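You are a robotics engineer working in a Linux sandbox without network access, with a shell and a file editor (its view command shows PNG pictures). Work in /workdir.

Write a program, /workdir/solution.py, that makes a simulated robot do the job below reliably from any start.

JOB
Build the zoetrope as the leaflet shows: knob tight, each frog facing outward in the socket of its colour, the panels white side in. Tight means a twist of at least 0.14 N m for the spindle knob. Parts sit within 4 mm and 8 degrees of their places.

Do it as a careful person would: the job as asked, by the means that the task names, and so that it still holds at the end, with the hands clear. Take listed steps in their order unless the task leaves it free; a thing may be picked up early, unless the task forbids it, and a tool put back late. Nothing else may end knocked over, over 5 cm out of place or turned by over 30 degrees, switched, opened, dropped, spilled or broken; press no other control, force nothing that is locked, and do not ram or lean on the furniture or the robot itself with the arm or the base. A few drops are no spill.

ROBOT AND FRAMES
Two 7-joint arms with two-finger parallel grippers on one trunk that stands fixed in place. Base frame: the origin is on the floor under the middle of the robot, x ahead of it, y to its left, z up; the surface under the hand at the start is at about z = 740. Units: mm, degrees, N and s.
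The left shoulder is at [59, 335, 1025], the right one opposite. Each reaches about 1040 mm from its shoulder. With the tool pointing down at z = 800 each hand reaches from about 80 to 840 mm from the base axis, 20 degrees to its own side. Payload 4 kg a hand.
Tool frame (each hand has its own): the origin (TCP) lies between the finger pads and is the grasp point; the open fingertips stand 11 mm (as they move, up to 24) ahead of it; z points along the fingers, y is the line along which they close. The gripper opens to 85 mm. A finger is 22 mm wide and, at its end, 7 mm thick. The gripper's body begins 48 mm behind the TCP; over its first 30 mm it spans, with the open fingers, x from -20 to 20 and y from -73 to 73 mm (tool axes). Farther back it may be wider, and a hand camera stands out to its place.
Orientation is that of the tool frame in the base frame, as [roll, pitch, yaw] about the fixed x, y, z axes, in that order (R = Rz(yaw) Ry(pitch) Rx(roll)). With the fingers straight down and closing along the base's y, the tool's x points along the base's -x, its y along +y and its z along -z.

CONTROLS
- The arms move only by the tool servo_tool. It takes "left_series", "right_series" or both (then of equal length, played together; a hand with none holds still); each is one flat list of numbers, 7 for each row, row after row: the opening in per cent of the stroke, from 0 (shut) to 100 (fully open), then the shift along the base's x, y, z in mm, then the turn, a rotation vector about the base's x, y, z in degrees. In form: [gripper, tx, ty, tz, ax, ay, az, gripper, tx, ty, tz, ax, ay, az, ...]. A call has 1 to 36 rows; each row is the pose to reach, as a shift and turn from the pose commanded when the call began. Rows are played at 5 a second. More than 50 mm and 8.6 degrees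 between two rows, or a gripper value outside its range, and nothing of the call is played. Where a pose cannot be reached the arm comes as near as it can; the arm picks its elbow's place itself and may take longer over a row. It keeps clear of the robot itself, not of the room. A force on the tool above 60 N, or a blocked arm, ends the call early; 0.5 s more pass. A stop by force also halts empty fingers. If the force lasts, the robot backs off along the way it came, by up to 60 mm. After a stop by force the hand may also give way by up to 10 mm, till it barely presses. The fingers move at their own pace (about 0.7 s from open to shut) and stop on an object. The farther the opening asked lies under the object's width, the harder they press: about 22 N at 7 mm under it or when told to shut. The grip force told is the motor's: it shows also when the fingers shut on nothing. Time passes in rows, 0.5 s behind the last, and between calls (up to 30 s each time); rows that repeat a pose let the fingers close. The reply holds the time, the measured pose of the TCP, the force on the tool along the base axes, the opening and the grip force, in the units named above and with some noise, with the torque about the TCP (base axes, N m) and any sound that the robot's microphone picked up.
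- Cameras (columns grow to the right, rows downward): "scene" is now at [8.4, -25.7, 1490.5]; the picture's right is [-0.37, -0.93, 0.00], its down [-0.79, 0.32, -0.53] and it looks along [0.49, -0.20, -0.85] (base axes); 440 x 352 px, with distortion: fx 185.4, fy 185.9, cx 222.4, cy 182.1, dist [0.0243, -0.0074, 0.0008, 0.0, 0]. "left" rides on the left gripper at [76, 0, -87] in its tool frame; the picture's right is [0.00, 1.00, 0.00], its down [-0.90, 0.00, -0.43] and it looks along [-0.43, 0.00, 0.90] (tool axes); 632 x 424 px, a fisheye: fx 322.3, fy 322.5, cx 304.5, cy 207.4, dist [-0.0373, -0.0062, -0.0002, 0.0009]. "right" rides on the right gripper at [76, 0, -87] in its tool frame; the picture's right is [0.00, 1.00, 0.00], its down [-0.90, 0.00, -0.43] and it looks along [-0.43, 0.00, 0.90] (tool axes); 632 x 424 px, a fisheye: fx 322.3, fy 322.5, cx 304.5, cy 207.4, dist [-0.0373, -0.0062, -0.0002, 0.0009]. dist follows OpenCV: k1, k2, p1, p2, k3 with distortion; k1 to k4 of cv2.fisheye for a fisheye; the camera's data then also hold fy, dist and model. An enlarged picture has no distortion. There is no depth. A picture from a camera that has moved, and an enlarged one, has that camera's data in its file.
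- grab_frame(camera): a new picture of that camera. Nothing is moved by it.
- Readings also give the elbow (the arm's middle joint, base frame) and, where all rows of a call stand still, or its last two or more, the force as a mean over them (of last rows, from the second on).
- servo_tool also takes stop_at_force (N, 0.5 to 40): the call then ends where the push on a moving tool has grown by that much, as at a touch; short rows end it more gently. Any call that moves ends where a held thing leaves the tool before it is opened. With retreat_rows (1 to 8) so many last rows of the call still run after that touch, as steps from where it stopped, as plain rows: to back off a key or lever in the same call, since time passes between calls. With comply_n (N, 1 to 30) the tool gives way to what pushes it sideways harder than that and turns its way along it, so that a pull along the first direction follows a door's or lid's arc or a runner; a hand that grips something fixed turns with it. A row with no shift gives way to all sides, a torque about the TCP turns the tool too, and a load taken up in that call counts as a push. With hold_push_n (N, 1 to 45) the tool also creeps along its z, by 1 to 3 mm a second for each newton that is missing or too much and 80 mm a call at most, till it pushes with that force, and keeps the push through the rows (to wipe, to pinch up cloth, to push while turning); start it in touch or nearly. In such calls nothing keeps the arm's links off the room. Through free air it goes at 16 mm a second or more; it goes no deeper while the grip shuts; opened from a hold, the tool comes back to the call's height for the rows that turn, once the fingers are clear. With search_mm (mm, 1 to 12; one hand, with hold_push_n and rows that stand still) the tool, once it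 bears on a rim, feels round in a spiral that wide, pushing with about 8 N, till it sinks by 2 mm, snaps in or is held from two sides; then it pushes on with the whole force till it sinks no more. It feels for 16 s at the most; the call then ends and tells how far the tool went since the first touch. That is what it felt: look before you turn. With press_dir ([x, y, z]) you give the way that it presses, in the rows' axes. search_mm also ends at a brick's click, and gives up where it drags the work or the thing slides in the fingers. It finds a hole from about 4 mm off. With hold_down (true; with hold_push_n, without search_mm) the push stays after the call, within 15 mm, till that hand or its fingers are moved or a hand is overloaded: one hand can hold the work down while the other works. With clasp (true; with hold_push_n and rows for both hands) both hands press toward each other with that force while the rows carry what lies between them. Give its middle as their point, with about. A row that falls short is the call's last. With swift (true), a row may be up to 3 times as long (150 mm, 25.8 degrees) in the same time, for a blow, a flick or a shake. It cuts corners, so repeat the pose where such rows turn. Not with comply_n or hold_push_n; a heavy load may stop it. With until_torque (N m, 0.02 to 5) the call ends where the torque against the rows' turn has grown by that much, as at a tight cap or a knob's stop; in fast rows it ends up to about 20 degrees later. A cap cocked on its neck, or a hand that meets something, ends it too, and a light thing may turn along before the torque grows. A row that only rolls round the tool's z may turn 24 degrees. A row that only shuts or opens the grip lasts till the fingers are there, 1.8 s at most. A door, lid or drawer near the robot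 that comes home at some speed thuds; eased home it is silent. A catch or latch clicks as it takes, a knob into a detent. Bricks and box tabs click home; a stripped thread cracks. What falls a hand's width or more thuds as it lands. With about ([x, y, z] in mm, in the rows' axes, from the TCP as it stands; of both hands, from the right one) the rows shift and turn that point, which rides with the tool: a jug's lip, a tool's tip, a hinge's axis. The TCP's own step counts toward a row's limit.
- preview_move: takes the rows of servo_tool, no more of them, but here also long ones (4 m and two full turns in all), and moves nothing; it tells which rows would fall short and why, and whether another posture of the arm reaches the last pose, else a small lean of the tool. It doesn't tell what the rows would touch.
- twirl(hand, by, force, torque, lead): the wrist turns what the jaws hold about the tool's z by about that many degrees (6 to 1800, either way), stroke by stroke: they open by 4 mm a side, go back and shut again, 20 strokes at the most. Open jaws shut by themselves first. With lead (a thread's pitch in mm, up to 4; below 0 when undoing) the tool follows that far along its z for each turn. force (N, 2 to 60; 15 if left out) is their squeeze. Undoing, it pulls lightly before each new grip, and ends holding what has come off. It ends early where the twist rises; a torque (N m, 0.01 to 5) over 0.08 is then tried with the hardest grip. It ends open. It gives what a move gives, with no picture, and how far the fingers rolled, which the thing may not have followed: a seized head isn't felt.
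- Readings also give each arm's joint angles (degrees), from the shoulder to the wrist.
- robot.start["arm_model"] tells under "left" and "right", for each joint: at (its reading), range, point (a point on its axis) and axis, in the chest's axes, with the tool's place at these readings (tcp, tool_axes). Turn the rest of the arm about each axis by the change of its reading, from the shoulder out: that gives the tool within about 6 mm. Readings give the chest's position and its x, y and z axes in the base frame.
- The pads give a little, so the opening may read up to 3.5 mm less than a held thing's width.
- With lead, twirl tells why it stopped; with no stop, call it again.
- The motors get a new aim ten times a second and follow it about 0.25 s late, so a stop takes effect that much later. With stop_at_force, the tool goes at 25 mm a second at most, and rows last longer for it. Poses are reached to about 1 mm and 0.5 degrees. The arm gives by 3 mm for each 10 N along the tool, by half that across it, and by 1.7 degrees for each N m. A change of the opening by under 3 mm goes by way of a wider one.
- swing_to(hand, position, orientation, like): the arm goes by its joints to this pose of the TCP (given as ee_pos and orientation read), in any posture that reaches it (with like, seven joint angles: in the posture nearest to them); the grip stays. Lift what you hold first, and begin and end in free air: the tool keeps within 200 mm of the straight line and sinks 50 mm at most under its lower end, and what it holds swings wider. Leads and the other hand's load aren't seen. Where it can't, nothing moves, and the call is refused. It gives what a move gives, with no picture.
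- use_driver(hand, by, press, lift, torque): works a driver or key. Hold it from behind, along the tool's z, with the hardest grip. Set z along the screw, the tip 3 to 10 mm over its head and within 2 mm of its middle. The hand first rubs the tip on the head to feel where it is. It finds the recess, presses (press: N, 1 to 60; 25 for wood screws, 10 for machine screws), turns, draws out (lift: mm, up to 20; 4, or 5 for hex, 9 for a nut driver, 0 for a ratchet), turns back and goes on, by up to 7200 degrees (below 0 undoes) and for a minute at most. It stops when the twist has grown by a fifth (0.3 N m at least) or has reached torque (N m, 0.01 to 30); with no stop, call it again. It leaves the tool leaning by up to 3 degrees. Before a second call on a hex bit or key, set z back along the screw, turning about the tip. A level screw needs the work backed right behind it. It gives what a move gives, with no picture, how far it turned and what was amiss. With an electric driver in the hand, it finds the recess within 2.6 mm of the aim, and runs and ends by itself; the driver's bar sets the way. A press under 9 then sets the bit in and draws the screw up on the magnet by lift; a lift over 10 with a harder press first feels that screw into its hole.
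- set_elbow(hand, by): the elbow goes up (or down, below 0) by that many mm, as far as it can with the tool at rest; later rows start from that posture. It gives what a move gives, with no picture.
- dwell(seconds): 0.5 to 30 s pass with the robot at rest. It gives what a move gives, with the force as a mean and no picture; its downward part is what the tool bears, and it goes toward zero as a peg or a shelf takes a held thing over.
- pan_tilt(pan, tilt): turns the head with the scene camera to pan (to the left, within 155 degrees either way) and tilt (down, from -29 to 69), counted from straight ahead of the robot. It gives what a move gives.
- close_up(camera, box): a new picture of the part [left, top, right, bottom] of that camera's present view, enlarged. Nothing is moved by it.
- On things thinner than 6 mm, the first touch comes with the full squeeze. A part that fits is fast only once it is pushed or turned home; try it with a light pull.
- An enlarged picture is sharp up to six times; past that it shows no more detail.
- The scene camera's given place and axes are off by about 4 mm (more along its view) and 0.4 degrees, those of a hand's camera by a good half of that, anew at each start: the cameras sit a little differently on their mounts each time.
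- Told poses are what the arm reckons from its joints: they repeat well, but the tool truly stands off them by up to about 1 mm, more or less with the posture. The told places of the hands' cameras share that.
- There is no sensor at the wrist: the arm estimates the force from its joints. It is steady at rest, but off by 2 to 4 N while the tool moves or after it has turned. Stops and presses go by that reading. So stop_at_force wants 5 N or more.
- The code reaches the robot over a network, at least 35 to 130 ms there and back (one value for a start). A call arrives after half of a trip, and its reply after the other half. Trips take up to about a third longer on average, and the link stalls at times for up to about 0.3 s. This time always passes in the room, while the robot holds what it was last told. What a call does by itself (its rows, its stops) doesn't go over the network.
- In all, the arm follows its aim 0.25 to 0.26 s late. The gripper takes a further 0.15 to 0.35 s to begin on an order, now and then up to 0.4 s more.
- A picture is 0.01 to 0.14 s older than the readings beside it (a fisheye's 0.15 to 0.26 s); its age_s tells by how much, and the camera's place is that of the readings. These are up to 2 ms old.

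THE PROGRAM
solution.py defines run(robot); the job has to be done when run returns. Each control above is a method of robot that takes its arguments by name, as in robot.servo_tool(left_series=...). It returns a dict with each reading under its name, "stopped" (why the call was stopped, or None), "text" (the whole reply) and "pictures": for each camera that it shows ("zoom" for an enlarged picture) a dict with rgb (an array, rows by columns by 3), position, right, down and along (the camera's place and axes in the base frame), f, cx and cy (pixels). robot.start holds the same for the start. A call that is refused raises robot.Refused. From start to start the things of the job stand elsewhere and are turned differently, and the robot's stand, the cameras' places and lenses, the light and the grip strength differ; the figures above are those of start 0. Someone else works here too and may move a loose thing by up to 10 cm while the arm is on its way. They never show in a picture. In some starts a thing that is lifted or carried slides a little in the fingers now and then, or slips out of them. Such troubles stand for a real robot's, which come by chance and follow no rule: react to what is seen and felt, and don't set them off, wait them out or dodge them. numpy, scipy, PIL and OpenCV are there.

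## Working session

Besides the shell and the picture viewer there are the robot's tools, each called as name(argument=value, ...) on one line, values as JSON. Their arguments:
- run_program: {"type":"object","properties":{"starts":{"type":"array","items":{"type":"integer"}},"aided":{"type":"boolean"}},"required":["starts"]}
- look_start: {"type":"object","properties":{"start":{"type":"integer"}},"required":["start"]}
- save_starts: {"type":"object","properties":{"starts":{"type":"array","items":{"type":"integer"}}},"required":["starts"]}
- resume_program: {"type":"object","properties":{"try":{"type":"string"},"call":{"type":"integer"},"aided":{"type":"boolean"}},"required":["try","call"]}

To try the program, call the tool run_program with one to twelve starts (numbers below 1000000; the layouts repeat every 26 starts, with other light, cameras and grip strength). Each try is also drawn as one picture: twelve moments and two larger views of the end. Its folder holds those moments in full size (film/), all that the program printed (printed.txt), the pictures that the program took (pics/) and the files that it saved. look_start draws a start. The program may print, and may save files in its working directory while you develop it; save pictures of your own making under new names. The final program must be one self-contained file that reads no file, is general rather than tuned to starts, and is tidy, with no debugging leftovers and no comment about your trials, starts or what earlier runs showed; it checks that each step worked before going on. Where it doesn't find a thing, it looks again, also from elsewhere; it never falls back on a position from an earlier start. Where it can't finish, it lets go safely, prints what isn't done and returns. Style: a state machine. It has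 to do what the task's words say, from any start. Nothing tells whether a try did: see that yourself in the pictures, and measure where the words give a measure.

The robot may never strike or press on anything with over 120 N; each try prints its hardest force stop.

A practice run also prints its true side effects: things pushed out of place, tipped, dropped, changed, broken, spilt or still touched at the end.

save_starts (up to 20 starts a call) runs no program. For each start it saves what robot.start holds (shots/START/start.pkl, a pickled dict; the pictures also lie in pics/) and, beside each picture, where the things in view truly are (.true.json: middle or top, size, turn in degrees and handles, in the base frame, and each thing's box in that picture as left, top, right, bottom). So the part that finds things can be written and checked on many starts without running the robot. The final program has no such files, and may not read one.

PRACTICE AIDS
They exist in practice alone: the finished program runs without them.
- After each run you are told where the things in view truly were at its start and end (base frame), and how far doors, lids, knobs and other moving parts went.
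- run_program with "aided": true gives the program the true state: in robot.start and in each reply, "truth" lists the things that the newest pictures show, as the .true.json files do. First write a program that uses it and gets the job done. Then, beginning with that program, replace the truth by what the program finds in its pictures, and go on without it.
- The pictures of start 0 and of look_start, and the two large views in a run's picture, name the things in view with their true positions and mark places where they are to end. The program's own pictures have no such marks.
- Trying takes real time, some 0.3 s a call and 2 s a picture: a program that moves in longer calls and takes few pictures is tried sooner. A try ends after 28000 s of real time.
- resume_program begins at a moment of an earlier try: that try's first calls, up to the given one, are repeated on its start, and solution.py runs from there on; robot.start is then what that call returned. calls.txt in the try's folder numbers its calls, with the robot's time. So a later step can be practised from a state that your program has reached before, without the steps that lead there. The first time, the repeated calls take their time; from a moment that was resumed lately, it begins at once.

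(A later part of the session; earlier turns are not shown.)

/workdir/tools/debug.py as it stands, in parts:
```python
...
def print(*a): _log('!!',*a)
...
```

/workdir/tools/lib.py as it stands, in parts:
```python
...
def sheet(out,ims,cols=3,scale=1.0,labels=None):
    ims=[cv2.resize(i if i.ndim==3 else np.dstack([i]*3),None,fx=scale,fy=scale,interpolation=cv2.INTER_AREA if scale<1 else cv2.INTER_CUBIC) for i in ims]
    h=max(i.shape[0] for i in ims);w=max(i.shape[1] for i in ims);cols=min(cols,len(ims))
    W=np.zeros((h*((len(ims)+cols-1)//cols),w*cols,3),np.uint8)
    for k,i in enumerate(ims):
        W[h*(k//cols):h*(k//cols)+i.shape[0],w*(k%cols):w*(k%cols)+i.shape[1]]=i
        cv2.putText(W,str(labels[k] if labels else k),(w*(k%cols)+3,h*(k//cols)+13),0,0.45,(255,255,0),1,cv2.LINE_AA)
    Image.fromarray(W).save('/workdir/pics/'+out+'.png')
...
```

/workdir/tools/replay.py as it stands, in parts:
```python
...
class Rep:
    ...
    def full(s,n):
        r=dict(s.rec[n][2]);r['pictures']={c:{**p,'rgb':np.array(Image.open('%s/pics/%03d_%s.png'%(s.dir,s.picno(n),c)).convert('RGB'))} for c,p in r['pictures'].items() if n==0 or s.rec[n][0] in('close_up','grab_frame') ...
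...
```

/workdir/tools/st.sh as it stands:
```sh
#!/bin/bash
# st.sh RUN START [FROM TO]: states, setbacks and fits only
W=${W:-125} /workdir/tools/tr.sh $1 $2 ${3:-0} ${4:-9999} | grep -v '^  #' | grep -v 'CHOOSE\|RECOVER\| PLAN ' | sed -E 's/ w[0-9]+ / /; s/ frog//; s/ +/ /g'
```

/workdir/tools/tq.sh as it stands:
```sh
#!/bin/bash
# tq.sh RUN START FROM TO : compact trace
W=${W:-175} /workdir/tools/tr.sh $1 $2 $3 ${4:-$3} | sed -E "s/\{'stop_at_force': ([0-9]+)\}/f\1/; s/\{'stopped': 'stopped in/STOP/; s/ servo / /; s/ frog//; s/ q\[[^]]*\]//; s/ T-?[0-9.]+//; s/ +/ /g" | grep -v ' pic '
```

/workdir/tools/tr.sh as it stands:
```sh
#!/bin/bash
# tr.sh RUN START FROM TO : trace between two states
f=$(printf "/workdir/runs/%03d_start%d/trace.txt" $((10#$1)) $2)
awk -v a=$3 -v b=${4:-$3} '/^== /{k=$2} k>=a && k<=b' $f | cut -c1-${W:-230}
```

```bash
cd /workdir && tools/tq.sh 24 85 37 42 | cut -c1-150; tools/st.sh 24 85 43 56 | cut -c1-130
```

```text
== 37 LOCATE orange right t596.8 w740 [448.7 48.2 751.0] y-78.5 t0.0 m0.95 
 #262 t604.0 r [362.9,64.4,924.6] [179.7,-0.1,-39.7] F[1.4,-0.9,-1.2] w38.0 
 #264 t605.5 r [417.4,127.3,924.7] [180.0,0.2,-39.7] F[-1.4,0.1,-1.2] w38.0 
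== 38 PLAN orange right t605.5 w755 [449.6 49.0 751.0] y-78.2 t0.0 m0.99 
== 39 PICK orange right t605.5 w755 [449.6 49.0 751.0] y-78.2 t0.0 m0.99 c1.4 st1 spin0.0
 #267 t610.7 r [449.7,47.9,839.0] [-180.0,0.0,-77.9] F[1.2,-1.5,-0.8] w38.0 
 #268 t612.3 r [449.6,48.0,839.0] [-180.0,0.0,-77.9] F[1.3,-1.3,-0.6] w44.1 
 refit m0.95 d[-0.3 0.2 -0. ] r[ 0. 0. -0.] tip [-0.3 0.2 -0. ]
 #270 t614.1 r [449.7,48.5,823.6] [-180.0,0.0,-78.4] F[0.8,-0.3,-0.9] w44.1 
 #271 t616.5 r [449.7,48.6,794.1] [-179.9,0.0,-78.4] F[0.0,1.1,1.4] w44.1 f8 
 #272 t617.7 r [449.3,47.9,788.6] [-180.0,0.0,-77.9] F[-1.0,0.7,-0.6] w44.1 f8 
 #273 t619.9 r [449.4,48.0,788.8] [-180.0,0.0,-77.9] F[-0.8,0.6,-0.7] w28.5 
 #274 t621.5 r [449.5,48.4,809.3] [-180.0,0.0,-77.9] F[0.5,-1.9,-0.6] w28.5 f20 
== 40 CARRY orange right t621.5 w777 [449.3 49.2 751.0] y-78.2 t0.0 m0.99 
 #276 t625.7 r [529.5,-116.1,887.1] [179.8,0.1,4.4] F[1.1,-0.3,-0.3] w28.5 
 refit m0.96 d[-0.2 0. -0.3] r[ 0. 0. -0.] tip [-0.2 0. -0.3]
 platter [462.3 -121.3 772.0] y-40.4 t0.0 d [-0.2 0. -0.3] -0.0
 refit m0.89 d[-0.1 0.1 2.9] r[0.5 4. 0.2] tip [ 2.4 -0.2 2.9]
 #279 t630.5 r [529.9,-115.8,843.8] [179.7,3.6,4.8] F[-0.3,-2.3,0.6] w28.5 
 refit m0.96 d[ 0.4 -0.2 0.3] r[0. 0. 0.] tip [ 0.4 -0.2 0.3]
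 platter [462.6 -121.5 772.3] y-40.4 t0.0 d [ 0.4 -0.2 0.3] 0.0
 refit m0.89 d[ 0.1 0.2 -0.9] r[ 0. -3.2 0.2] tip [-1.9 0.2 -1. ]
 #282 t634.9 r [529.7,-115.5,835.4] [179.4,0.9,5.1] F[-0.5,-1.1,-1.3] w28.5 
== 41 INSERT orange right t634.9 w817 [526.7 -116.3 804.1] y4.4 t2.8 m0.99 c0.0 st1 spin0.0
 #283 t635.9 r [529.8,-116.0,831.8] [179.5,1.0,5.1] F[-0.5,0.2,-0.3] w28.5 f7 
 #284 t636.7 r [529.8,-115.8,830.8] [179.5,1.0,5.1] F[-0.1,0.3,0.2] w28.5 f7 
 #285 t639.6 r [529.9,-115.1,825.4] [179.5,0.9,5.1] F[1.2,-1.0,1.3] w28.5 f7 STOP row 12 (right hand
 #286 t641.7 r [530.0,-115.3,825.2] [179.5,0.8,5.1] F[-1.3,-1.0,0.1] w28.5 f7 STOP row 8 (right hand
 refit m0.91 d[ 0. -0.1 0.3] r[-0. -0. 0.] tip [-0. -0.1 0.3]
 #288 t646.2 r [529.1,-115.3,834.5] [179.5,0.8,5.1] F[0.6,-0.6,-1.6] w28.5 f20 
 #289 t647.2 r [530.8,-116.1,831.8] [179.5,0.9,5.1] F[-0.9,1.1,2.4] w28.5 f7 
 #290 t648.0 r [530.6,-116.4,831.0] [179.5,0.8,5.1] F[0.6,-0.6,0.3] w28.5 f7 
 #291 t651.0 r [531.4,-115.6,825.2] [179.5,0.8,5.1] F[0.6,-0.6,1.7] w28.5 f7 STOP row 12 (right hand)
 #292 t653.2 r [531.4,-115.1,825.1] [179.5,0.6,5.0] F[0.3,0.1,1.8] w28.5 f7 STOP row 7 (right hand): 
 refit m0.89 d[-0. 0.2 0.1] r[0.1 0. 0.1] tip [0. 0.1 0.1]
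 #294 t656.7 r [530.9,-115.6,834.2] [179.5,0.6,5.0] F[0.0,1.1,-2.1] w28.5 f20 
 #295 t657.7 r [528.5,-115.3,833.5] [179.5,0.6,5.0] F[0.2,-1.3,1.3] w28.5 f7 
 #296 t658.7 r [528.7,-116.0,829.2] [179.6,1.1,5.0] F[-0.1,0.8,-1.5] w28.5 f7 
 #297 t661.3 r [529.0,-115.6,825.2] [179.6,1.0,5.0] F[-1.2,-0.2,2.2] w28.5 f7 STOP row 10 (right hand)
 #298 t663.5 r [529.0,-115.4,825.1] [179.2,0.8,5.0] F[0.5,0.7,1.2] w28.5 f7 STOP row 8 (right hand): 
 refit m0.93 d[0. 0.1 0. ] r[ 0.1 -0.1 0. ] tip [-0. 0. 0.]
 #300 t665.7 r [528.7,-115.8,834.1] [179.3,0.8,5.0] F[-1.3,1.0,-2.1] w28.5 f20 
 #301 t666.5 r [528.6,-115.0,832.8] [179.2,0.9,5.0] F[0.6,-0.2,1.1] w28.5 f7 
 #302 t667.5 r [530.0,-114.2,830.4] [179.2,0.9,5.5] F[-0.4,-1.3,0.4] w28.5 f7 
 #303 t670.3 r [530.5,-114.0,825.4] [179.2,0.8,5.5] F[0.7,0.0,2.7] w28.5 f7 STOP row 11 (right hand):
 #304 t672.5 r [530.5,-113.8,825.3] [179.5,0.6,5.1] F[0.9,-0.6,-0.2] w28.5 f7 STOP row 8 (right hand
 refit m0.91 d[-0. -0.1 -0.3] r[-0. 1.4 -0. ] tip [ 0.9 -0.1 -0.3]
 #306 t676.8 r [530.1,-114.5,834.0] [179.5,0.5,5.0] F[-2.5,-0.2,-2.1] w28.5 f20 
 #307 t677.8 r [529.2,-116.6,832.7] [179.3,2.8,5.0] F[0.8,0.4,1.0] w28.5 f7 
 #308 t678.8 r [530.0,-116.9,830.1] [179.5,1.7,5.6] F[1.0,-1.0,0.3] w28.5 f7 
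 #309 t681.8 r [530.9,-116.5,825.2] [179.7,2.2,5.1] F[1.1,1.7,0.8] w28.5 f7 STOP row 12 (right hand): 
 #310 t683.9 r [530.4,-115.7,825.0] [179.1,2.3,5.1] F[0.5,-0.9,2.0] w28.5 f7 STOP row 8 (right hand)
 refit m0.95 d[-0. -0.2 -0.4] r[-0. -0.8 -0. ] tip [-0.5 -0.1 -0.4]
 #312 t686.1 r [530.0,-116.8,833.4] [179.2,2.3,5.1] F[-0.7,0.3,-1.7] w28.5 f20 
!! insert: the orange ended 7 mm above its seat
== 42 RECOVER orange right t686.1 w938 [528.5 -116.4 785.5] y4.6 t0.9 m0.99 
 #313 t688.1 r [530.8,-116.7,889.9] [179.1,2.3,5.1] F[-1.9,0.3,-2.1] w28.5 
== 43 CARRY orange right t688.1 [528.5 -116.4 785.5] y4.6 t0.9 m0.99 
 refit m0.99 d[-0.3 -0.2 0. ] r[0. 0. 0.9] tip [-0.3 -0.2 0. ]
 platter [462.3 -121.7 772.3] y-39.5 t0.0 d [-0.3 -0.2 0. ] 0.9
 refit m0.88 d[0.3 0.1 0.9] r[0.1 2.9 0.1] tip [2. 0. 0.9]
 refit m0.96 d[-0.2 -0.1 0.1] r[ 0. 0. -0.] tip [-0.2 -0.1 0.1]
 platter [462.1 -121.8 772.4] y-39.5 t0.0 d [-0.2 -0.1 0.1] -0.0
 refit m0.92 d[ 0.1 -0.1 -1.5] r[ 0.1 -2. -0. ] tip [-1.2 -0.1 -1.5]
== 44 INSERT orange right t699.3 [527.6 -115.7 804.8] y5.5 t2.0 m0.99 c0.0 st1 spin0.0
 refit m0.92 d[ 0. -0. 0.5] r[-0. -0.4 -0. ] tip [-0.3 -0. 0.5]
 refit m0.92 d[0. 0.1 0. ] r[ 0. -0.5 0. ] tip [-0.3 0. -0. ]
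 refit m0.90 d[0. 0.1 0.1] r[ 0. -0.1 0. ] tip [-0.1 0.1 0.1]
 refit m0.92 d[ 0. -0. 0.] r[-0. -1. 0.] tip [-0.6 -0. -0. ]
 refit m0.92 d[-0. 0. 0.1] r[0. 0.6 0. ] tip [0.4 0. 0.1]
!! insert: the orange ended 7 mm above its seat
== 46 CARRY orange right t751.2 [529.0 -115.8 785.2] y5.4 t0.6 m0.99 
 refit m0.97 d[ 0.1 -0.1 -0. ] r[0. 0. 0.5] tip [ 0.1 -0.1 -0. ]
 platter [462.2 -121.9 772.4] y-39.0 t0.0 d [ 0.1 -0.1 -0. ] 0.5
 refit m0.93 d[ 0.2 -0. 0.2] r[0. 3.8 0.1] tip [ 2.6 -0. 0.2]
 refit m0.96 d[-0.2 -0.1 -0.1] r[0. 0. 0.] tip [-0.2 -0.1 -0.1]
 platter [462.0 -122.0 772.3] y-38.9 t0.0 d [-0.2 -0.1 -0.1] 0.0
 refit m0.92 d[ 0.1 0.2 -0.9] r[-0.1 -2.8 0.1] tip [-1.6 0.3 -1. ]
== 47 INSERT orange right t760.4 [526.8 -114.9 804.9] y5.8 t2.4 m0.99 c0.0 st1 spin0.0
 refit m0.91 d[ 0. -0.1 0.3] r[-0.1 -0.2 -0. ] tip [-0.1 -0.1 0.3]
 refit m0.94 d[-0. 0.1 -0.4] r[ 0. -0.5 0. ] tip [-0.3 0.1 -0.4]
 refit m0.88 d[ 0. -0.2 0.3] r[-0.1 0.1 -0. ] tip [ 0.1 -0.1 0.3]
 refit m0.93 d[ 0. -0. 0.] r[ 0. -0.1 -0. ] tip [-0. -0. 0.]
 refit m0.88 d[-0. 0.2 -0.4] r[0.1 0.4 0. ] tip [ 0.3 0.2 -0.4]
!! insert: the orange ended 7 mm above its seat
== 49 SET_ASIDE orange right t814.6 [528.1 -115.5 785.5] y6.2 t0.5 m0.99 
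 refit m0.88 d[ 0.3 -0.2 -0.1] r[ 0.3 2.1 -0. ] tip [ 1.6 -0.4 -0.1]
== 51 LOCATE orange right t833.3 [487.0 117.5 749.0] y6.3 t0.1 m0.99 
== 53 PICK orange right t840.2 [489.8 118.3 751.0] y5.6 t0.0 m0.99 c1.4 st1 spin0.0
 refit m1.04 d[-0.3 0.4 -0. ] r[0. 0. 0.1] tip [-0.3 0.4 -0. ]
== 54 CARRY orange right t856.1 [489.5 117.8 751.0] y5.5 t0.0 m0.99 
 refit m0.98 d[ 0.4 0.2 -0. ] r[0. 0. 0.7] tip [ 0.4 0.2 -0. ]
 platter [462.3 -121.8 772.2] y-38.2 t0.0 d [ 0.4 0.2 -0. ] 0.7
 refit m0.97 d[ 0. -0.2 0.5] r[ 0.1 0.1 -0.1] tip [ 0.1 -0.3 0.5]
 refit m0.96 d[-0.4 -0.2 -0.7] r[0. 0. 0.] tip [-0.4 -0.2 -0.7]
 platter [461.9 -122.0 771.6] y-38.2 t0.0 d [-0.4 -0.2 -0.7] 0.0
 refit m1.01 d[ 0. -0.1 -0.7] r[-0. -0. -0.] tip [-0. -0.1 -0.7]
== 55 INSERT orange right t864.3 [528.1 -113.7 802.8] y6.6 t0.3 m0.99 c0.0 st1 spin0.0
 refit m0.97 d[ 0. 0.3 -0.1] r[ 0.2 -0.3 0. ] tip [-0.2 0.2 -0.1]
== 56 RELEASE orange right t870.2 [527.5 -114.3 778.2] y6.8 t0.2 m0.99 
 refit m0.85 d[0.1 0. 0.7] r[0. 0. 0.] tip [0.1 0. 0.7]
 platter [462.0 -122.0 772.3] y-38.2 t0.0 d [0.1 0. 0.7] 0.0
 refit m1.00 d[-0.2 0.1 -0.1] r[0. 0.1 0.2] tip [-0.1 0. -0.1]
```

```bash
cd /workdir/tools && sed -n 1,200p replay.py | head -90; cat pics.py | head -30
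```

```text
"""replay.py RUN START SNAP : reruns one state offline on the recorded replies"""
from lib import *
import lib
exec(compile(open('/workdir/tools/debug.py').read(),'debug','exec'),lib.__dict__)
from lib import *
from lib import _restore,_snap,_pp,_Builder
Arm.follow_real=Arm.follow
def _follow(a,rows,again=True):
    r=a.rig.robot
    while r.n+1<len(r.rec) and r.rec[r.n+1][0] in("servo_tool","preview_move") and "stop_at_force" not in r.rec[r.n+1][1]:
        r.n+=1
        if r.rec[r.n][0]=="servo_tool": a.rig.reading.update(r.rec[r.n][2])
Arm.follow=_follow;Arm.can_follow=lambda *a:True
def _grip(a,o): a.opening=min(o,STROKE);_follow(a,[])
Arm.grip=_grip
class End(Exception): pass
class Rep:
    class Refused(Exception): pass
    def __init__(s,run,start):
        s.key=(run,start);s.dir='/workdir/runs/%03d_start%d'%(run,start);D=pickle.load(open(s.dir+'/rec.pkl','rb'));s.rec,s.snaps,s.events=D['rec'],D['snaps'],D['events'];s.n=0;s.start=s.full(0);s.t=0;s.t0=0;s.views=[]
    def full(s,n):
        r=dict(s.rec[n][2]);r['pictures']={c:{**p,'rgb':np.array(Image.open('%s/pics/%03d_%s.png'%(s.dir,s.picno(n),c)).convert('RGB'))} for c,p in r['pictures'].items() if n==0 or s.rec[n][0] in('close_up','grab_frame')};return r
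    def picno(s,n):
        if n==0: return 0
        if not hasattr(s,'map'):
            s.map={}
            for c in('zoom','left','right','scene'):
                fs=sorted(int(os.path.basename(f).split('_')[0]) for f in glob.glob(s.dir+'/pics/*_%s.png'%c));fs=[f for f in fs if f]
                s.map.update(zip([i for i,x in enumerate(s.rec) if i and isinstance(x[2],dict) and c in x[2]['pictures']],fs))
        return s.map[n]
    def __getattr__(s,name):
        if name.startswith('_') or name=='map': raise AttributeError
        def g(**k):
            if name=='swing_to' and s.rec[s.n+1][0]!=name: return {}
            if name=='preview_move' and (s.n+1>=len(s.rec) or s.rec[s.n+1][0]!=name): return dict(text='ok')
            while s.n+1<len(s.rec) and s.rec[s.n+1][0]!=name and s.rec[s.n+1][0]=='preview_move': s.n+=1
            if s.n+1>=len(s.rec) or s.rec[s.n+1][0]!=name: raise End(name)
            s.n+=1
            if isinstance(s.rec[s.n][2],str): raise s.Refused(s.rec[s.n][2])
            return s.full(s.n)
        return g
    def at(s,k):
        s.n=0;b=Builder(s);name,n,sn=s.snaps[k];_restore(b,sn);s.n=n
        if 'casts' not in sn:
            for a in b.arms: a.camera.cast=pickle.load(open('/tmp/cast.pkl','rb')).get(s.key+(a.side,),a.camera.cast)
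        for x in s.rec[1:n+1]:
            if x[0] not in('close_up','grab_frame','preview_move') and isinstance(x[2],dict): b.rig.reading.update(x[2])
        h=[i for i in range(1,n+1) if s.rec[i][0]=='grab_frame' and s.rec[i][1]['camera']=='scene']
        if h: b.rig.head.lens=View(s.full(h[-1])['pictures']['scene'])
        s.views=[]
        for c in [b.rig.head]+[a.camera for a in b.arms]:
            def z(p,c=c): v=Camera.zoom(c,p);s.views.append(v);return v
            c.zoom=z
        return b,State[name]
    def step(s,k):
        b,st=s.at(k)
        try: r=b.step(st)
        except End as e: r='end at '+str(e)
        return b,r
def overlay(v,things,r=.8):
    im=v.rgb.copy()
    if v.blind is not None: im[cv2.morphologyEx(v.blind,cv2.MORPH_GRADIENT,np.ones((2,2),np.uint8))>0]=(255,0,255)
    for t in things:
        if t.pose:
            e=t.pose(t.edges(t.pose,v)[:,0]);draw(v,e[v.shows(v.project(e))],im,r=r)
    return im
from builtins import print
if __name__=='__main__':
    R=Rep(int(sys.argv[1]),int(sys.argv[2]));ims=[];lb=[]
    for k in sys.argv[3:]:
        b,r=R.step(int(k));print(k,R.snaps[int(k)][0],'->',r,_pp(b.part.pose) if b.part else '')
        for v in R.views[-6:]: ims.append(overlay(v,[b.part,b.scene.platter] if b.part else b.scene.things));lb.append(k+' '+R.snaps[int(k)][0])
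    if ims: sheet('a',ims,3,.8,lb)
"""pics.py RUN START SNAP... : shows the raw pictures of some states (env S=scale, C=cols)"""
from replay import *
R=Rep(int(sys.argv[1]),int(sys.argv[2]));ims=[];lb=[]
for k in map(int,sys.argv[3:]):
    n,n2=R.snaps[k][1],(R.snaps[k+1][1] if k+1<len(R.snaps) else len(R.rec)-1)
    for i in range(n+1,n2+1):
        if R.rec[i][0]=='close_up': ims.append(R.full(i)['pictures']['zoom']['rgb']);lb.append('%d %s #%d'%(k,R.snaps[k][0],i))
sheet('a',ims,int(os.environ.get('C',4)),float(os.environ.get('S',.5)),lb)
```

```bash
cd /workdir && cat src/30_parts.py
```

```text
# --------------------------------------------------------------------------
# The things on the table, each in its own frame: origin under its middle, z up
# --------------------------------------------------------------------------

TABLE, BOARD = 740.0, 11.0
STATIONS = [Pose.upright((0, 0, 0), 45 * k) for k in range(8)]

Grasp = namedtuple("Grasp", "tool opening width cost leeway probe")


def pinch(point, yaw, pitch, depth, opening, width, cost=0.0, leeway=4.5, probe=0.0):
    """A grasp whose fingertips reach past a point by this depth and shut to this width, within the leeway.

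    Before they shut, the fingers feel on by probe for what the part lies on.
    """
    axes = fingers_down(yaw, pitch)
    tool = Pose(axes, np.add(point, axes[:, 2] * (depth - tip_ahead(width))))
    return Grasp(tool, opening, width, cost, leeway, probe)


def flanks(radius, low, high, bearing, count):
    """The two sides of an upright cylinder seen from this bearing."""
    return np.concatenate([segment(level(bearing + side) * radius + UP * low,
                                   level(bearing + side) * radius + UP * high, count) for side in (90, -90)])


class Thing:
    """Something with a pose (None while unknown), edges to fit and solids to keep clear of."""

    name = ""
    pose = None
    lines = solids = None

    def edges(self, pose, view):
        return self.lines


class Board(Thing):
    name = "platter's board"
    lines = rectangle(153, 139, BOARD, 16, 16)
    solids = solid((-153, 153), (-139, 139), (-20, BOARD))


class Rack(Thing):
    """The board with the panels' row of slots along its x and eight small holders beside them."""

    name = "rack"
    SLOTS = [Pose(p=(38 * (k - 3.5), 0, BOARD)) for k in range(8)]
    HOLDERS = [Pose(p=(x, y, BOARD)) for x in (-111, -37, 37, 111) for y in (-100, -175)]
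    lines = np.concatenate([placed(Pose(p=-87.5 * EY), Board.lines)]
                           + [placed(holder, rectangle(8, 8, 12, 2, 2)) for holder in HOLDERS]
                           + [segment(slot((0, y, 55)), slot((0, y, 100)), 3) for slot in SLOTS for y in (-38, 38)])
    solids = np.concatenate([moved(Pose(p=-87.5 * EY), Board.solids)]
                            + [solid((-8, 8), (-8, 8), (0, 12), frame=holder) for holder in HOLDERS]
                            + [solid((-6, 6), (-42, 42), (0, 14), frame=slot) for slot in SLOTS])


class Leaflet(Thing):
    """A tent card; the origin is the middle of its front edge."""

    name = "leaflet"
    PAPER = (1.01, 1.0, 0.96)
    FACE = Pose(turn(-60 * EY)) @ Pose(p=151 * EX)
    CLOUD = FACE(block(np.linspace(-155, 155, 9), np.linspace(-215, 215, 13), [0]))
    lines = placed(FACE, rectangle(151, 210.5, 0, 14, 18))
    solids = np.concatenate([solid((-151, 151), (-211, 211), (-40, 0), frame=FACE),
                             solid((140, 305), (-211, 211), (0, 262))])


class Foot(Thing):
    name = "foot"
    RADIUS, COLLAR, SPINDLE = 87.0, 32.0, 82.0
    COLLAR_CLOUD = np.concatenate([arc(26, 20, 16)[:, 0], arc(26, COLLAR, 16)[:, 0]])
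    lines = np.concatenate([arc(RADIUS, 15, 36, 0, 220), arc(RADIUS, 3, 14, 180, 100), arc(22.7, COLLAR, 16)])
    solids = np.concatenate([post(RADIUS, 0, 15), post(65, 0, 22), post(23, 0, COLLAR), post(4, 0, SPINDLE)])

    def edges(self, pose, view):
        bearing = heading(pose.inv()(view.pose.p))
        return np.concatenate([arc(self.RADIUS, 15, 40, bearing + 180, 220), arc(22.7, self.COLLAR, 30, bearing, 240),
                               flanks(3.95, self.COLLAR, 72, bearing, 10), arc(2.0, self.SPINDLE, 10)])


class Part(Thing):
    """A thing that is built in.

    clouds are its convex pieces and body is a set of balls that fills it. All
    of it lies within size of its middle, and it is held at its handle. It goes
    into its seat along its z, by travel from where it enters; before that it is
    held off along its x by sidestep, so that the seat can be seen. A fit with at
    least the merit sure counts as having found it. misses are the places where
    it was looked for in vain, fumbles the grasps that failed, and barred the
    arms that found no way to it.
    """

    clouds = body = middle = handle = station = None
    size, travel, sidestep, sure = 0.0, 0.0, 0.0, 0.0
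    merit, setbacks = 0.0, 0
    misses = fumbles = barred = ()
    fitted = False

    @property
    def place(self):
        return self.pose(self.middle)

    @property
    def stands(self):
        return self.pose.tilt < 10

    def grasps(self):
        """The grasps, in its own frame, with which it can be built in."""
        raise NotImplementedError

    def spare_grasps(self):
        """Grasps on the first of its solids, which leave room for the other hand to take it over."""
        return []

    def rough_grasps(self):
        """Grasps from above, however it lies now, that will do for moving it to a free place."""
        points, found = self.pose(self.body[:, :3] + self.body[:, 3:] * globe(80)[:, None]).reshape(-1, 3), []
        for yaw, pitch, roll in itertools.product(range(0, 360, 15), (0, -15, 15, -30, 30), (0, -12, 12)):
            frame = Pose(fingers_down(yaw, pitch) @ turn(EX * roll), self.place)
            along, across, down = frame.inv()(points).T
            for shift, depth in itertools.product((0, -7, 7), (10, 6, 3, 0)):
                low, high = np.sort(across[(abs(along - shift) < 11) & (down < depth)])[[0, -1]]
                width = round(high - low)
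                tool = self.pose.inv() @ frame @ Pose(p=(shift, (low + high) / 2, depth - tip_ahead(min(width, 50))))
                cost = (width + abs(shift) + abs(low + high)) / 3 + abs(roll) / 6 - depth
                found += [Grasp(tool, width + play, width, cost + 10 - play / 2, max(10, width - 20), 0.0)
                          for play in (12, 6) if width < 50]
        return found

    def fumbled(self, grasp):
        """How often a grasp like this one has failed."""
        return sum(np.less(grasp.tool.gap(failed.tool), (3, 20)).all() for failed in self.fumbles)

    def lowest(self, pose):
        return min(pose(cloud)[:, 2].min() for cloud in self.clouds)


class Platter(Part):
    name = "platter"
    RADIUS, FLOOR, RIM, HUB = 120.0, 6.0, 22.0, 40.0
    SOCKETS = [station @ Pose(p=(66, 0, 6)) for station in STATIONS]
    SLOTS = [station @ Pose.upright((106, 0, 6), 180) for station in STATIONS]
    SOCKET = block((-12, 12), (-12, 12), (0, 12))
    SOCKET_LINES = np.concatenate([rectangle(10.85, 10.85, 11, 6, 6), rectangle(5.75, 5.75, 11, 3, 3)])
    SLOT_LINES = rectangle(5.3, 41.3, 16, 2, 12)
    HUB_GRASP = pinch(UP * HUB, 0, 0, 10, 42, 31.8)
    middle = handle = UP * 20
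    size, travel, sure = 120.0, 50.0, 0.45

    def __init__(self):
        self.lines = np.concatenate([placed(socket, self.SOCKET_LINES) for socket in self.SOCKETS]
                                    + [placed(slot, self.SLOT_LINES) for slot in self.SLOTS])
        self.solids = np.concatenate([post(self.RADIUS, 0, self.FLOOR), post(16, 0, self.HUB)]
                                     + [solid((-11, 11), (-11, 11), (0, 11), frame=socket) for socket in self.SOCKETS]
                                     + [solid((-5.3, 5.3), (-42, 42), (0, 16), frame=slot) for slot in self.SLOTS])
        self.clouds = [np.concatenate([arc(self.RADIUS, z, 40)[:, 0] for z in (0, self.RIM)])]
        centres = np.concatenate([arc(radius, 11, radius // 3)[:, 0] for radius in (108, 80, 50, 25)])
        self.body = np.c_[centres, np.full(len(centres), 11.0)]

    def grasps(self):
        return [pinch(UP * self.HUB, yaw, 0, 28, 58, 31.8) for yaw in np.arange(22.5, 360, 45)]


class Knob(Part):
    """A knurled nut with a closed cap on top and a neck below."""

    name, tints = "knob", ("brass", "yellow")
    middle = handle = UP * 16.5
    size, travel, sure = 25.0, 9.0, 0.6
    LEAD, HEIGHT = 1.25, 26.0
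    TWIST_GRASP = pinch(middle, 0, 0, 6, 37, 27.8)
    PROFILE = ((13.6, 9.6), (13.7, 22.0), (13.5, 23.0), (8.25, HEIGHT))
    UPPER_RINGS, LOWER_RINGS = [(8.25, HEIGHT), (12.5, 23.75)], [(7.6, 0.4), (4.3, 0), (3.4, 1.5)]
    clouds = [np.concatenate([arc(radius, z, 60)[:, 0] for radius, z in PROFILE]),
              np.concatenate([arc(7.9, z, 40)[:, 0] for z in (0.4, 10)])]
    solids = np.concatenate([post(7.7, 0, 10), post(13.7, 9.5, 26)])
    body = np.array([(0, 0, 16.5, 14), (0, 0, 7, 7.5)])

    def edges(self, pose, view):
        above = unit(pose.inv()(view.pose.p))[2]
        rings = self.UPPER_RINGS if above > 0.3 else self.LOWER_RINGS if above < -0.3 else []
        return np.concatenate([silhouette(self.clouds, pose, view, 2.0)] + [arc(*ring, 20) for ring in rings])

    def grasps(self):
        return [pinch(self.middle, yaw, 0, depth, opening, 27.8, (45 - opening) / 4 + 11 - depth)
                for yaw in range(0, 360, 20) for depth, opening in ((11, 45), (11, 37), (6, 45), (6, 37), (2, 37))]

    def spare_grasps(self):
        return [pinch(UP * z, yaw, pitch, depth, 29, 15.4) for yaw in range(0, 360, 15)
                for pitch, z, depth in ((180, 0, 7.5), (90, -3.5, 7), (-90, -3.5, 7))]


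class Frog(Part):
    """A frog on a square stem, looking along its x. Each colour shows another moment of the hop."""

    PITCHES = (0, 14, 12, 6, 0, -6, -12, -10)
    STEMS = (27.1, 35.7, 47.9, 58.6, 63.5, 57.2, 46.0, 33.9)
    LEGS = (6.75, 8.1, 10.25, 10.5, 10.2, 10.25, 10.1, 8.0)
    TRUNK = np.array([15.3, 12.35, 9.45])
    size, travel, sure = 50.0, 11.0, 0.7

    def __init__(self, station):
        self.station, self.colour = station, COLOURS[station]
        self.name = f"{self.colour} frog"
        self.tints = ("yellow", "brass") if self.colour == "yellow" else (self.colour,)
        stem, leg = self.STEMS[station], self.LEGS[station]
        self.middle = self.handle = np.array([0.9, 0, stem])
        self.trunk = trunk = Pose(turn(-EY * self.PITCHES[station]), self.middle)
        self.skin = [trunk(lump(0, self.TRUNK, 900, 3.2)), block((-4, 4), (-4, 4), (0, stem))]
        self.eyes = []
        self.solids = [solid((-4, 4), (-4, 4), (0, stem)), solid((-15.3, 15.3), (-12.4, 12.4), (-10, 9.5), 8, trunk)]
        beads = [(x, y, 0, 9.5) for x in (-6, 6) for y in (-3.2, 3.2)]
        for side in (-1, 1):
            self.skin += [trunk(lump((10.5, 9 * side, -7.9), (3.8, 2.85, 4.5), 120)),
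                          trunk(lump((-9, 10.5 * side, -leg), (9, 4.2, leg), 300))]
            self.eyes += [trunk(lump((8, 7 * side, 10.7), 4.7, 200))]
            self.solids += [solid((-17, -1), 10.5 * side + np.array([-4, 4]), (1 - 2 * leg, 0), 4, trunk),
                            moved(trunk @ Pose(p=(8, 7 * side, 0)), post(4.7, 0, 15.2))]
            beads += [(-9 + x, 10.5 * side, z * (leg - 4) - leg, 4.2) for x, z in ((-5, 0), (4, 0), (0, -1), (0, 0))]
            beads += [(10.5, 9 * side, -8.5, 3.6)]
        beads = np.array(beads + [(8, -7, 10.7, 4.7), (8, 7, 10.7, 4.7)])
        self.body = np.r_[balls((0, 0), (0, 0), (0, stem - 5), 4.5), np.c_[trunk(beads[:, :3]), beads[:, 3]]]
        self.clouds, self.solids = self.skin + self.eyes, np.concatenate(self.solids)
        self.bare = min(cloud[:, 2].min() for cloud in self.skin[2:])

    def behind_trunk(self, points, eye):
        sight = points + np.arange(0, 32, 2.0)[:, None, None] * unit(eye - points)
        return np.linalg.norm(self.trunk.inv()(sight) / self.TRUNK, 3.2, -1).min(0) < 1.02

    def skin_edges(self, pose, view, lookalikes=()):
        """The outline of the skin, except in front of things of the same colour."""
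        return silhouette(self.skin, pose, view, 1.6, self.eyes + [pose.inv()(cloud) for cloud in lookalikes])

    def edges(self, pose, view, lookalikes=()):
        rims = silhouette(self.eyes, pose, view, 1.6)
        rims = rims[~self.behind_trunk(rims[:, 0], pose.inv()(view.pose.p))]
        return np.r_[self.skin_edges(pose, view, lookalikes), rims]

    def grasps(self):
        return [pinch(self.middle, yaw, pitch, depth, width + play, width, cost + more + (39 - play - depth) / 4)
                for yaw, width, cost in ((0, 26.5, 0), (180, 26.5, 0), (90, 33, 7), (270, 33, 7))
                for pitch, more in ((0, 0), (15, 2), (30, 6), (-15, 7), (-30, 14))
                for play, depth in itertools.product((17, 10), (22, 16, 10))]

    def spare_grasps(self):
        highest = self.bare - 14
        found = []
        for yaw, pitch, depth in itertools.product(range(0, 360, 15), range(-180, 180, 15), (7, 4.5, 2.5, 1)):
            if abs(pitch) >= 60:
                cost = abs(wrap(yaw, 90)) / 10 + abs(abs(pitch) - 90) / 30 + (7 - depth) / 2
                found += [pinch(UP * z, yaw, pitch, depth, 22, 8, cost + (highest - z) / 8)
                          for z in np.arange(highest, -5, -4.0)[:4]]
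        return found


class Panel(Part):
    """A panel whose white side, with a black band at its foot, looks along its x."""

    HALF, HEIGHT, BAND, DARK = 38.0, 100.0, 17.0, 0.55
    middle, handle = UP * 50, UP * 92
    size, travel, sidestep, sure = 72.0, 16.0, -20.0, 0.5
    CORNERS = np.array([(0, -HALF, 0), (0, HALF, 0), (0, HALF, HEIGHT), (0, -HALF, HEIGHT)])
    WHITE = placed(Pose(turn(90 * EY), UP * 58), rectangle(41, 37, 2, 16, 16))
    clouds = [block((-2, 2), (-HALF, HALF), (0, HEIGHT))]
    solids = solid((-2, 2), (-HALF, HALF), (0, HEIGHT))
    body = balls((0, 0), (-HALF, HALF), (0, HEIGHT), 5.0)

    def __init__(self, number):
        self.name = f"panel {number + 1}"
        self.rack_pose = None

    def sunk(self, pose):
        """Up to what height a slot may hide it."""
        return self.travel if pose.tilt < 15 and pose.p[2] < TABLE + Foot.COLLAR + Platter.RIM else -np.inf

    def profile(self, eye):
        """The corners that show, in their order, from a point in its plane; none from any other point."""
        if abs(unit(eye - self.middle)[0]) > 0.1:
            return []
        corners = self.CORNERS[np.argsort(np.cross(unit(self.CORNERS - eye), self.middle - eye)[:, 0])]
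        return corners[((eye - corners) * (corners - self.middle) > 0).any(1)]

    def edges(self, pose, view):
        """Seen edge on, its corners count much. Seen from the front, the white outshines its thin black frame."""
        eye = pose.inv()(view.pose.p)
        facing, outline = unit(eye - self.middle)[0], silhouette(self.clouds, pose, view, 3.0)
        white = self.WHITE[self.WHITE[:, 0, 2] > (0 if facing > 0.55 else self.BAND + 1 if facing > 0.1 else np.inf)]
        edges = np.concatenate([white, outline[(outline[:, 0, 2] < self.BAND) | (facing < 0.55)]]
                               + [segment(corner - EX, corner + EX, 16) for corner in self.profile(eye)])
        return edges[edges[:, 0, 2] > self.sunk(pose)]

    def grasps(self):
        return [pinch(self.handle, yaw, pitch, 13, 20, 4, pitch / 4, 2) for yaw in (90, 270) for pitch in (0, 12, 24)]

    @staticmethod
    def upended(pose):
        return pose.swung(180 * EX, Panel.middle)

    def from_other_end(self, grasps):
        return [grasp._replace(tool=self.upended(Pose()) @ grasp.tool) for grasp in grasps]

    def spare_grasps(self):
        across = [pinch(UP * z, yaw, pitch, depth, STROKE, 2 * self.HALF, (z - 50) / 8 + (8 - depth) / 2, 4.5, 8 - depth)
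                  for z in (50, 65, 80, 93) for yaw in (0, 180) for pitch in range(-135, 136, 15) for depth in (8, 3, -1.5)]
        pinches = [pinch((0, self.HALF * np.sin(np.radians(yaw)) * side, z), yaw, side * pitch, 20, 22, 4, 0, 2)
                   for yaw in (90, 270) for side in (-1, 1) for z, pitch in ((65, 90), (100, 45))]
        found = [grasp for grasp in across + pinches if grasp.tool.inv()(self.CORNERS)[:, 2].min() > -35]
        return found + self.from_other_end(found)

    def rough_grasps(self):
        return []


def finger_boxes(opening):
    """The fingers in the tool frame, as spans along x, y and z and the size of balls to fill them."""
    tip, inner = tip_ahead(opening), opening / 2
    return [(xs, sorted(side * np.array(ys)), zs, radius) for side in (-1, 1) for xs, ys, zs, radius in (
        ((-11, 11), (inner, inner + 6.5), (tip - 37.5, tip), 3.25),
        ((-8, 8), (inner + 4, inner + 13.5), (tip - 45, tip - 7), 4.75),
        ((-19, 19), (inner + 2, inner + 32), (-75, tip - 41), 9))]


def jaw_boxes(opening):
    """The fingers and the gripper's body."""
    return finger_boxes(opening) + [
        ((-20, 20), (-46, 46), (-100, -48), 13), ((-20, 20), (-73, 73), (-100, -68), 13),
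        ((-55, -30), (-17, 17), (-122, -80), 12), ((-38, 38), (-38, 38), (-175, -97), 25)]


def gripper_boxes(opening):
    """The fingers, the gripper's body, the camera and the wrist."""
    return jaw_boxes(opening) + [((63, 97), (-17, 17), (-117, -83), 12), ((30, 80), (-45, 45), (-175, -128), 20),
                                 ((-48, 48), (-48, 48), (-370, -150), 48)]


@functools.lru_cache(None)
def gripper_body(opening):
    return np.concatenate([balls(*box) for box in gripper_boxes(opening)])


def gripper_solids(opening):
    return np.concatenate([solid(*box[:3]) for box in gripper_boxes(opening)])


def pad_points(width):
    """Points on the grey sides of the fingers' pads that face the hand camera, in the tool frame."""
    across = width / 2 + np.arange(2, 6)
    return block([11], np.r_[across, -across], tip_ahead(width) - np.arange(10, 34, 2))


def finger_edges(side, width):
    """The edges of one finger's pad, in the tool frame, as the hand camera sees them."""
    tip, inner = tip_ahead(width), width / 2
    lines = [((11, 6.5, -6), (11, 6.5, -37.4), 10), ((9.7, 0.8, -1.65), (9.7, 5.7, -1.65), 8),
             ((4, 0, 0), (-4, 0, 0), 6), ((-11, 0, -7), (-11, 0, -24), 10),
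             ((11, 2.3, -37.45), (11, 5.7, -37.45), 3)]
    return np.concatenate([segment(*((np.add(end, (0, inner, tip)) * (1, side, 1)) for end in (a, b)), count)
                           for a, b, count in lines])
```

```bash
cd /workdir/tools && cat > /tmp/e.py <<'E'
from replay import *
R=Rep(24,85);ims=[];lb=[]
for i in (269,278,281,287,311):
    ims.append(R.full(i)['pictures']['zoom']['rgb']);lb.append('#%d'%i)
    for t in R.rec[i][2].get('truth',[]):
        if 'frog' in t['name']: print(i,{k:v for k,v in t.items() if k not in('name','box','handles')})
n=R.snaps[55][1]
for i in range(n,n+8):
    if R.rec[i][0]=='close_up': ims.append(R.full(i)['pictures']['zoom']['rgb']);lb.append('#%d'%i);break
sheet('a',ims,3,.7,lb)
E
PYTHONPATH=$PYTHONPATH:. python3 /tmp/e.py
```

```text
269 {'centre': [513.0, -165.0, 799.0], 'size': [29.0, 33.0, 43.0], 'yaw': 50.0, 'tilt': 0, 'foot_top_z': [778.0, 821.0]}
269 {'centre': [450.0, 47.0, 778.0], 'size': [29.0, 32.0, 53.0], 'yaw': 12.0, 'tilt': 0, 'foot_top_z': [751.0, 804.0]}
269 {'centre': [507.0, 21.0, 773.0], 'size': [29.0, 32.0, 65.0], 'yaw': -120.0, 'tilt': 0, 'foot_top_z': [740.0, 805.0]}
269 {'centre': [240.0, 95.0, 777.0], 'size': [29.0, 32.0, 75.0], 'yaw': 70.0, 'tilt': 0, 'foot_top_z': [740.0, 815.0]}
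269 {'centre': [623.0, 302.0, 779.0], 'size': [29.0, 33.0, 79.0], 'yaw': 171.0, 'tilt': 0, 'foot_top_z': [740.0, 819.0]}
269 {'centre': [296.0, -56.0, 776.0], 'size': [29.0, 34.0, 72.0], 'yaw': 104.0, 'tilt': 0, 'foot_top_z': [740.0, 812.0]}
269 {'centre': [239.0, -86.0, 770.0], 'size': [29.0, 35.0, 60.0], 'yaw': -142.0, 'tilt': 0, 'foot_top_z': [740.0, 800.0]}
278 {'centre': [513.0, -165.0, 799.0], 'size': [29.0, 33.0, 43.0], 'yaw': 50.0, 'tilt': 0, 'foot_top_z': [778.0, 821.0]}
278 {'centre': [533.0, -116.0, 877.0], 'size': [29.0, 32.0, 53.0], 'yaw': 93.0, 'tilt': 2, 'foot_top_z': [849.0, 904.0]}
278 {'centre': [507.0, 21.0, 773.0], 'size': [29.0, 32.0, 65.0], 'yaw': -120.0, 'tilt': 0, 'foot_top_z': [740.0, 805.0]}
278 {'centre': [240.0, 95.0, 777.0], 'size': [29.0, 32.0, 75.0], 'yaw': 70.0, 'tilt': 0, 'foot_top_z': [740.0, 815.0]}
278 {'centre': [623.0, 302.0, 779.0], 'size': [29.0, 33.0, 79.0], 'yaw': 171.0, 'tilt': 0, 'foot_top_z': [740.0, 819.0]}
278 {'centre': [296.0, -56.0, 776.0], 'size': [29.0, 34.0, 72.0], 'yaw': 104.0, 'tilt': 0, 'foot_top_z': [740.0, 812.0]}
278 {'centre': [239.0, -86.0, 770.0], 'size': [29.0, 35.0, 60.0], 'yaw': -142.0, 'tilt': 0, 'foot_top_z': [740.0, 800.0]}
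281 {'centre': [513.0, -165.0, 799.0], 'size': [29.0, 33.0, 43.0], 'yaw': 50.0, 'tilt': 0, 'foot_top_z': [778.0, 821.0]}
281 {'centre': [533.0, -116.0, 834.0], 'size': [29.0, 32.0, 53.0], 'yaw': 94.0, 'tilt': 1, 'foot_top_z': [807.0, 861.0]}
281 {'centre': [507.0, 21.0, 773.0], 'size': [29.0, 32.0, 65.0], 'yaw': -120.0, 'tilt': 0, 'foot_top_z': [740.0, 805.0]}
281 {'centre': [240.0, 95.0, 777.0], 'size': [29.0, 32.0, 75.0], 'yaw': 70.0, 'tilt': 0, 'foot_top_z': [740.0, 815.0]}
281 {'centre': [623.0, 302.0, 779.0], 'size': [29.0, 33.0, 79.0], 'yaw': 171.0, 'tilt': 0, 'foot_top_z': [740.0, 819.0]}
281 {'centre': [296.0, -56.0, 776.0], 'size': [29.0, 34.0, 72.0], 'yaw': 104.0, 'tilt': 0, 'foot_top_z': [740.0, 812.0]}
281 {'centre': [239.0, -86.0, 770.0], 'size': [29.0, 35.0, 60.0], 'yaw': -142.0, 'tilt': 0, 'foot_top_z': [740.0, 800.0]}
287 {'centre': [513.0, -164.0, 799.0], 'size': [29.0, 33.0, 43.0], 'yaw': 51.0, 'tilt': 1, 'foot_top_z': [777.0, 821.0]}
287 {'centre': [534.0, -116.0, 815.0], 'size': [29.0, 32.0, 53.0], 'yaw': 94.0, 'tilt': 1, 'foot_top_z': [788.0, 842.0]}
287 {'centre': [507.0, 21.0, 773.0], 'size': [29.0, 32.0, 65.0], 'yaw': -120.0, 'tilt': 0, 'foot_top_z': [740.0, 805.0]}
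287 {'centre': [240.0, 95.0, 777.0], 'size': [29.0, 32.0, 75.0], 'yaw': 70.0, 'tilt': 0, 'foot_top_z': [740.0, 815.0]}
287 {'centre': [623.0, 302.0, 779.0], 'size': [29.0, 33.0, 79.0], 'yaw': 171.0, 'tilt': 0, 'foot_top_z': [740.0, 819.0]}
287 {'centre': [296.0, -56.0, 776.0], 'size': [29.0, 34.0, 72.0], 'yaw': 104.0, 'tilt': 0, 'foot_top_z': [740.0, 812.0]}
287 {'centre': [239.0, -86.0, 770.0], 'size': [29.0, 35.0, 60.0], 'yaw': -142.0, 'tilt': 0, 'foot_top_z': [740.0, 800.0]}
311 {'centre': [514.0, -164.0, 799.0], 'size': [29.0, 33.0, 43.0], 'yaw': 51.0, 'tilt': 1, 'foot_top_z': [777.0, 821.0]}
311 {'centre': [534.0, -116.0, 815.0], 'size': [29.0, 32.0, 53.0], 'yaw': 94.0, 'tilt': 0, 'foot_top_z': [788.0, 841.0]}
311 {'centre': [507.0, 21.0, 773.0], 'size': [29.0, 32.0, 65.0], 'yaw': -120.0, 'tilt': 0, 'foot_top_z': [740.0, 805.0]}
311 {'centre': [240.0, 95.0, 777.0], 'size': [29.0, 32.0, 75.0], 'yaw': 70.0, 'tilt': 0, 'foot_top_z': [740.0, 815.0]}
311 {'centre': [623.0, 302.0, 779.0], 'size': [29.0, 33.0, 79.0], 'yaw': 171.0, 'tilt': 0, 'foot_top_z': [740.0, 819.0]}
311 {'centre': [296.0, -56.0, 776.0], 'size': [29.0, 34.0, 72.0], 'yaw': 104.0, 'tilt': 0, 'foot_top_z': [740.0, 812.0]}
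311 {'centre': [239.0, -86.0, 770.0], 'size': [29.0, 35.0, 60.0], 'yaw': -142.0, 'tilt': 0, 'foot_top_z': [740.0, 800.0]}
```

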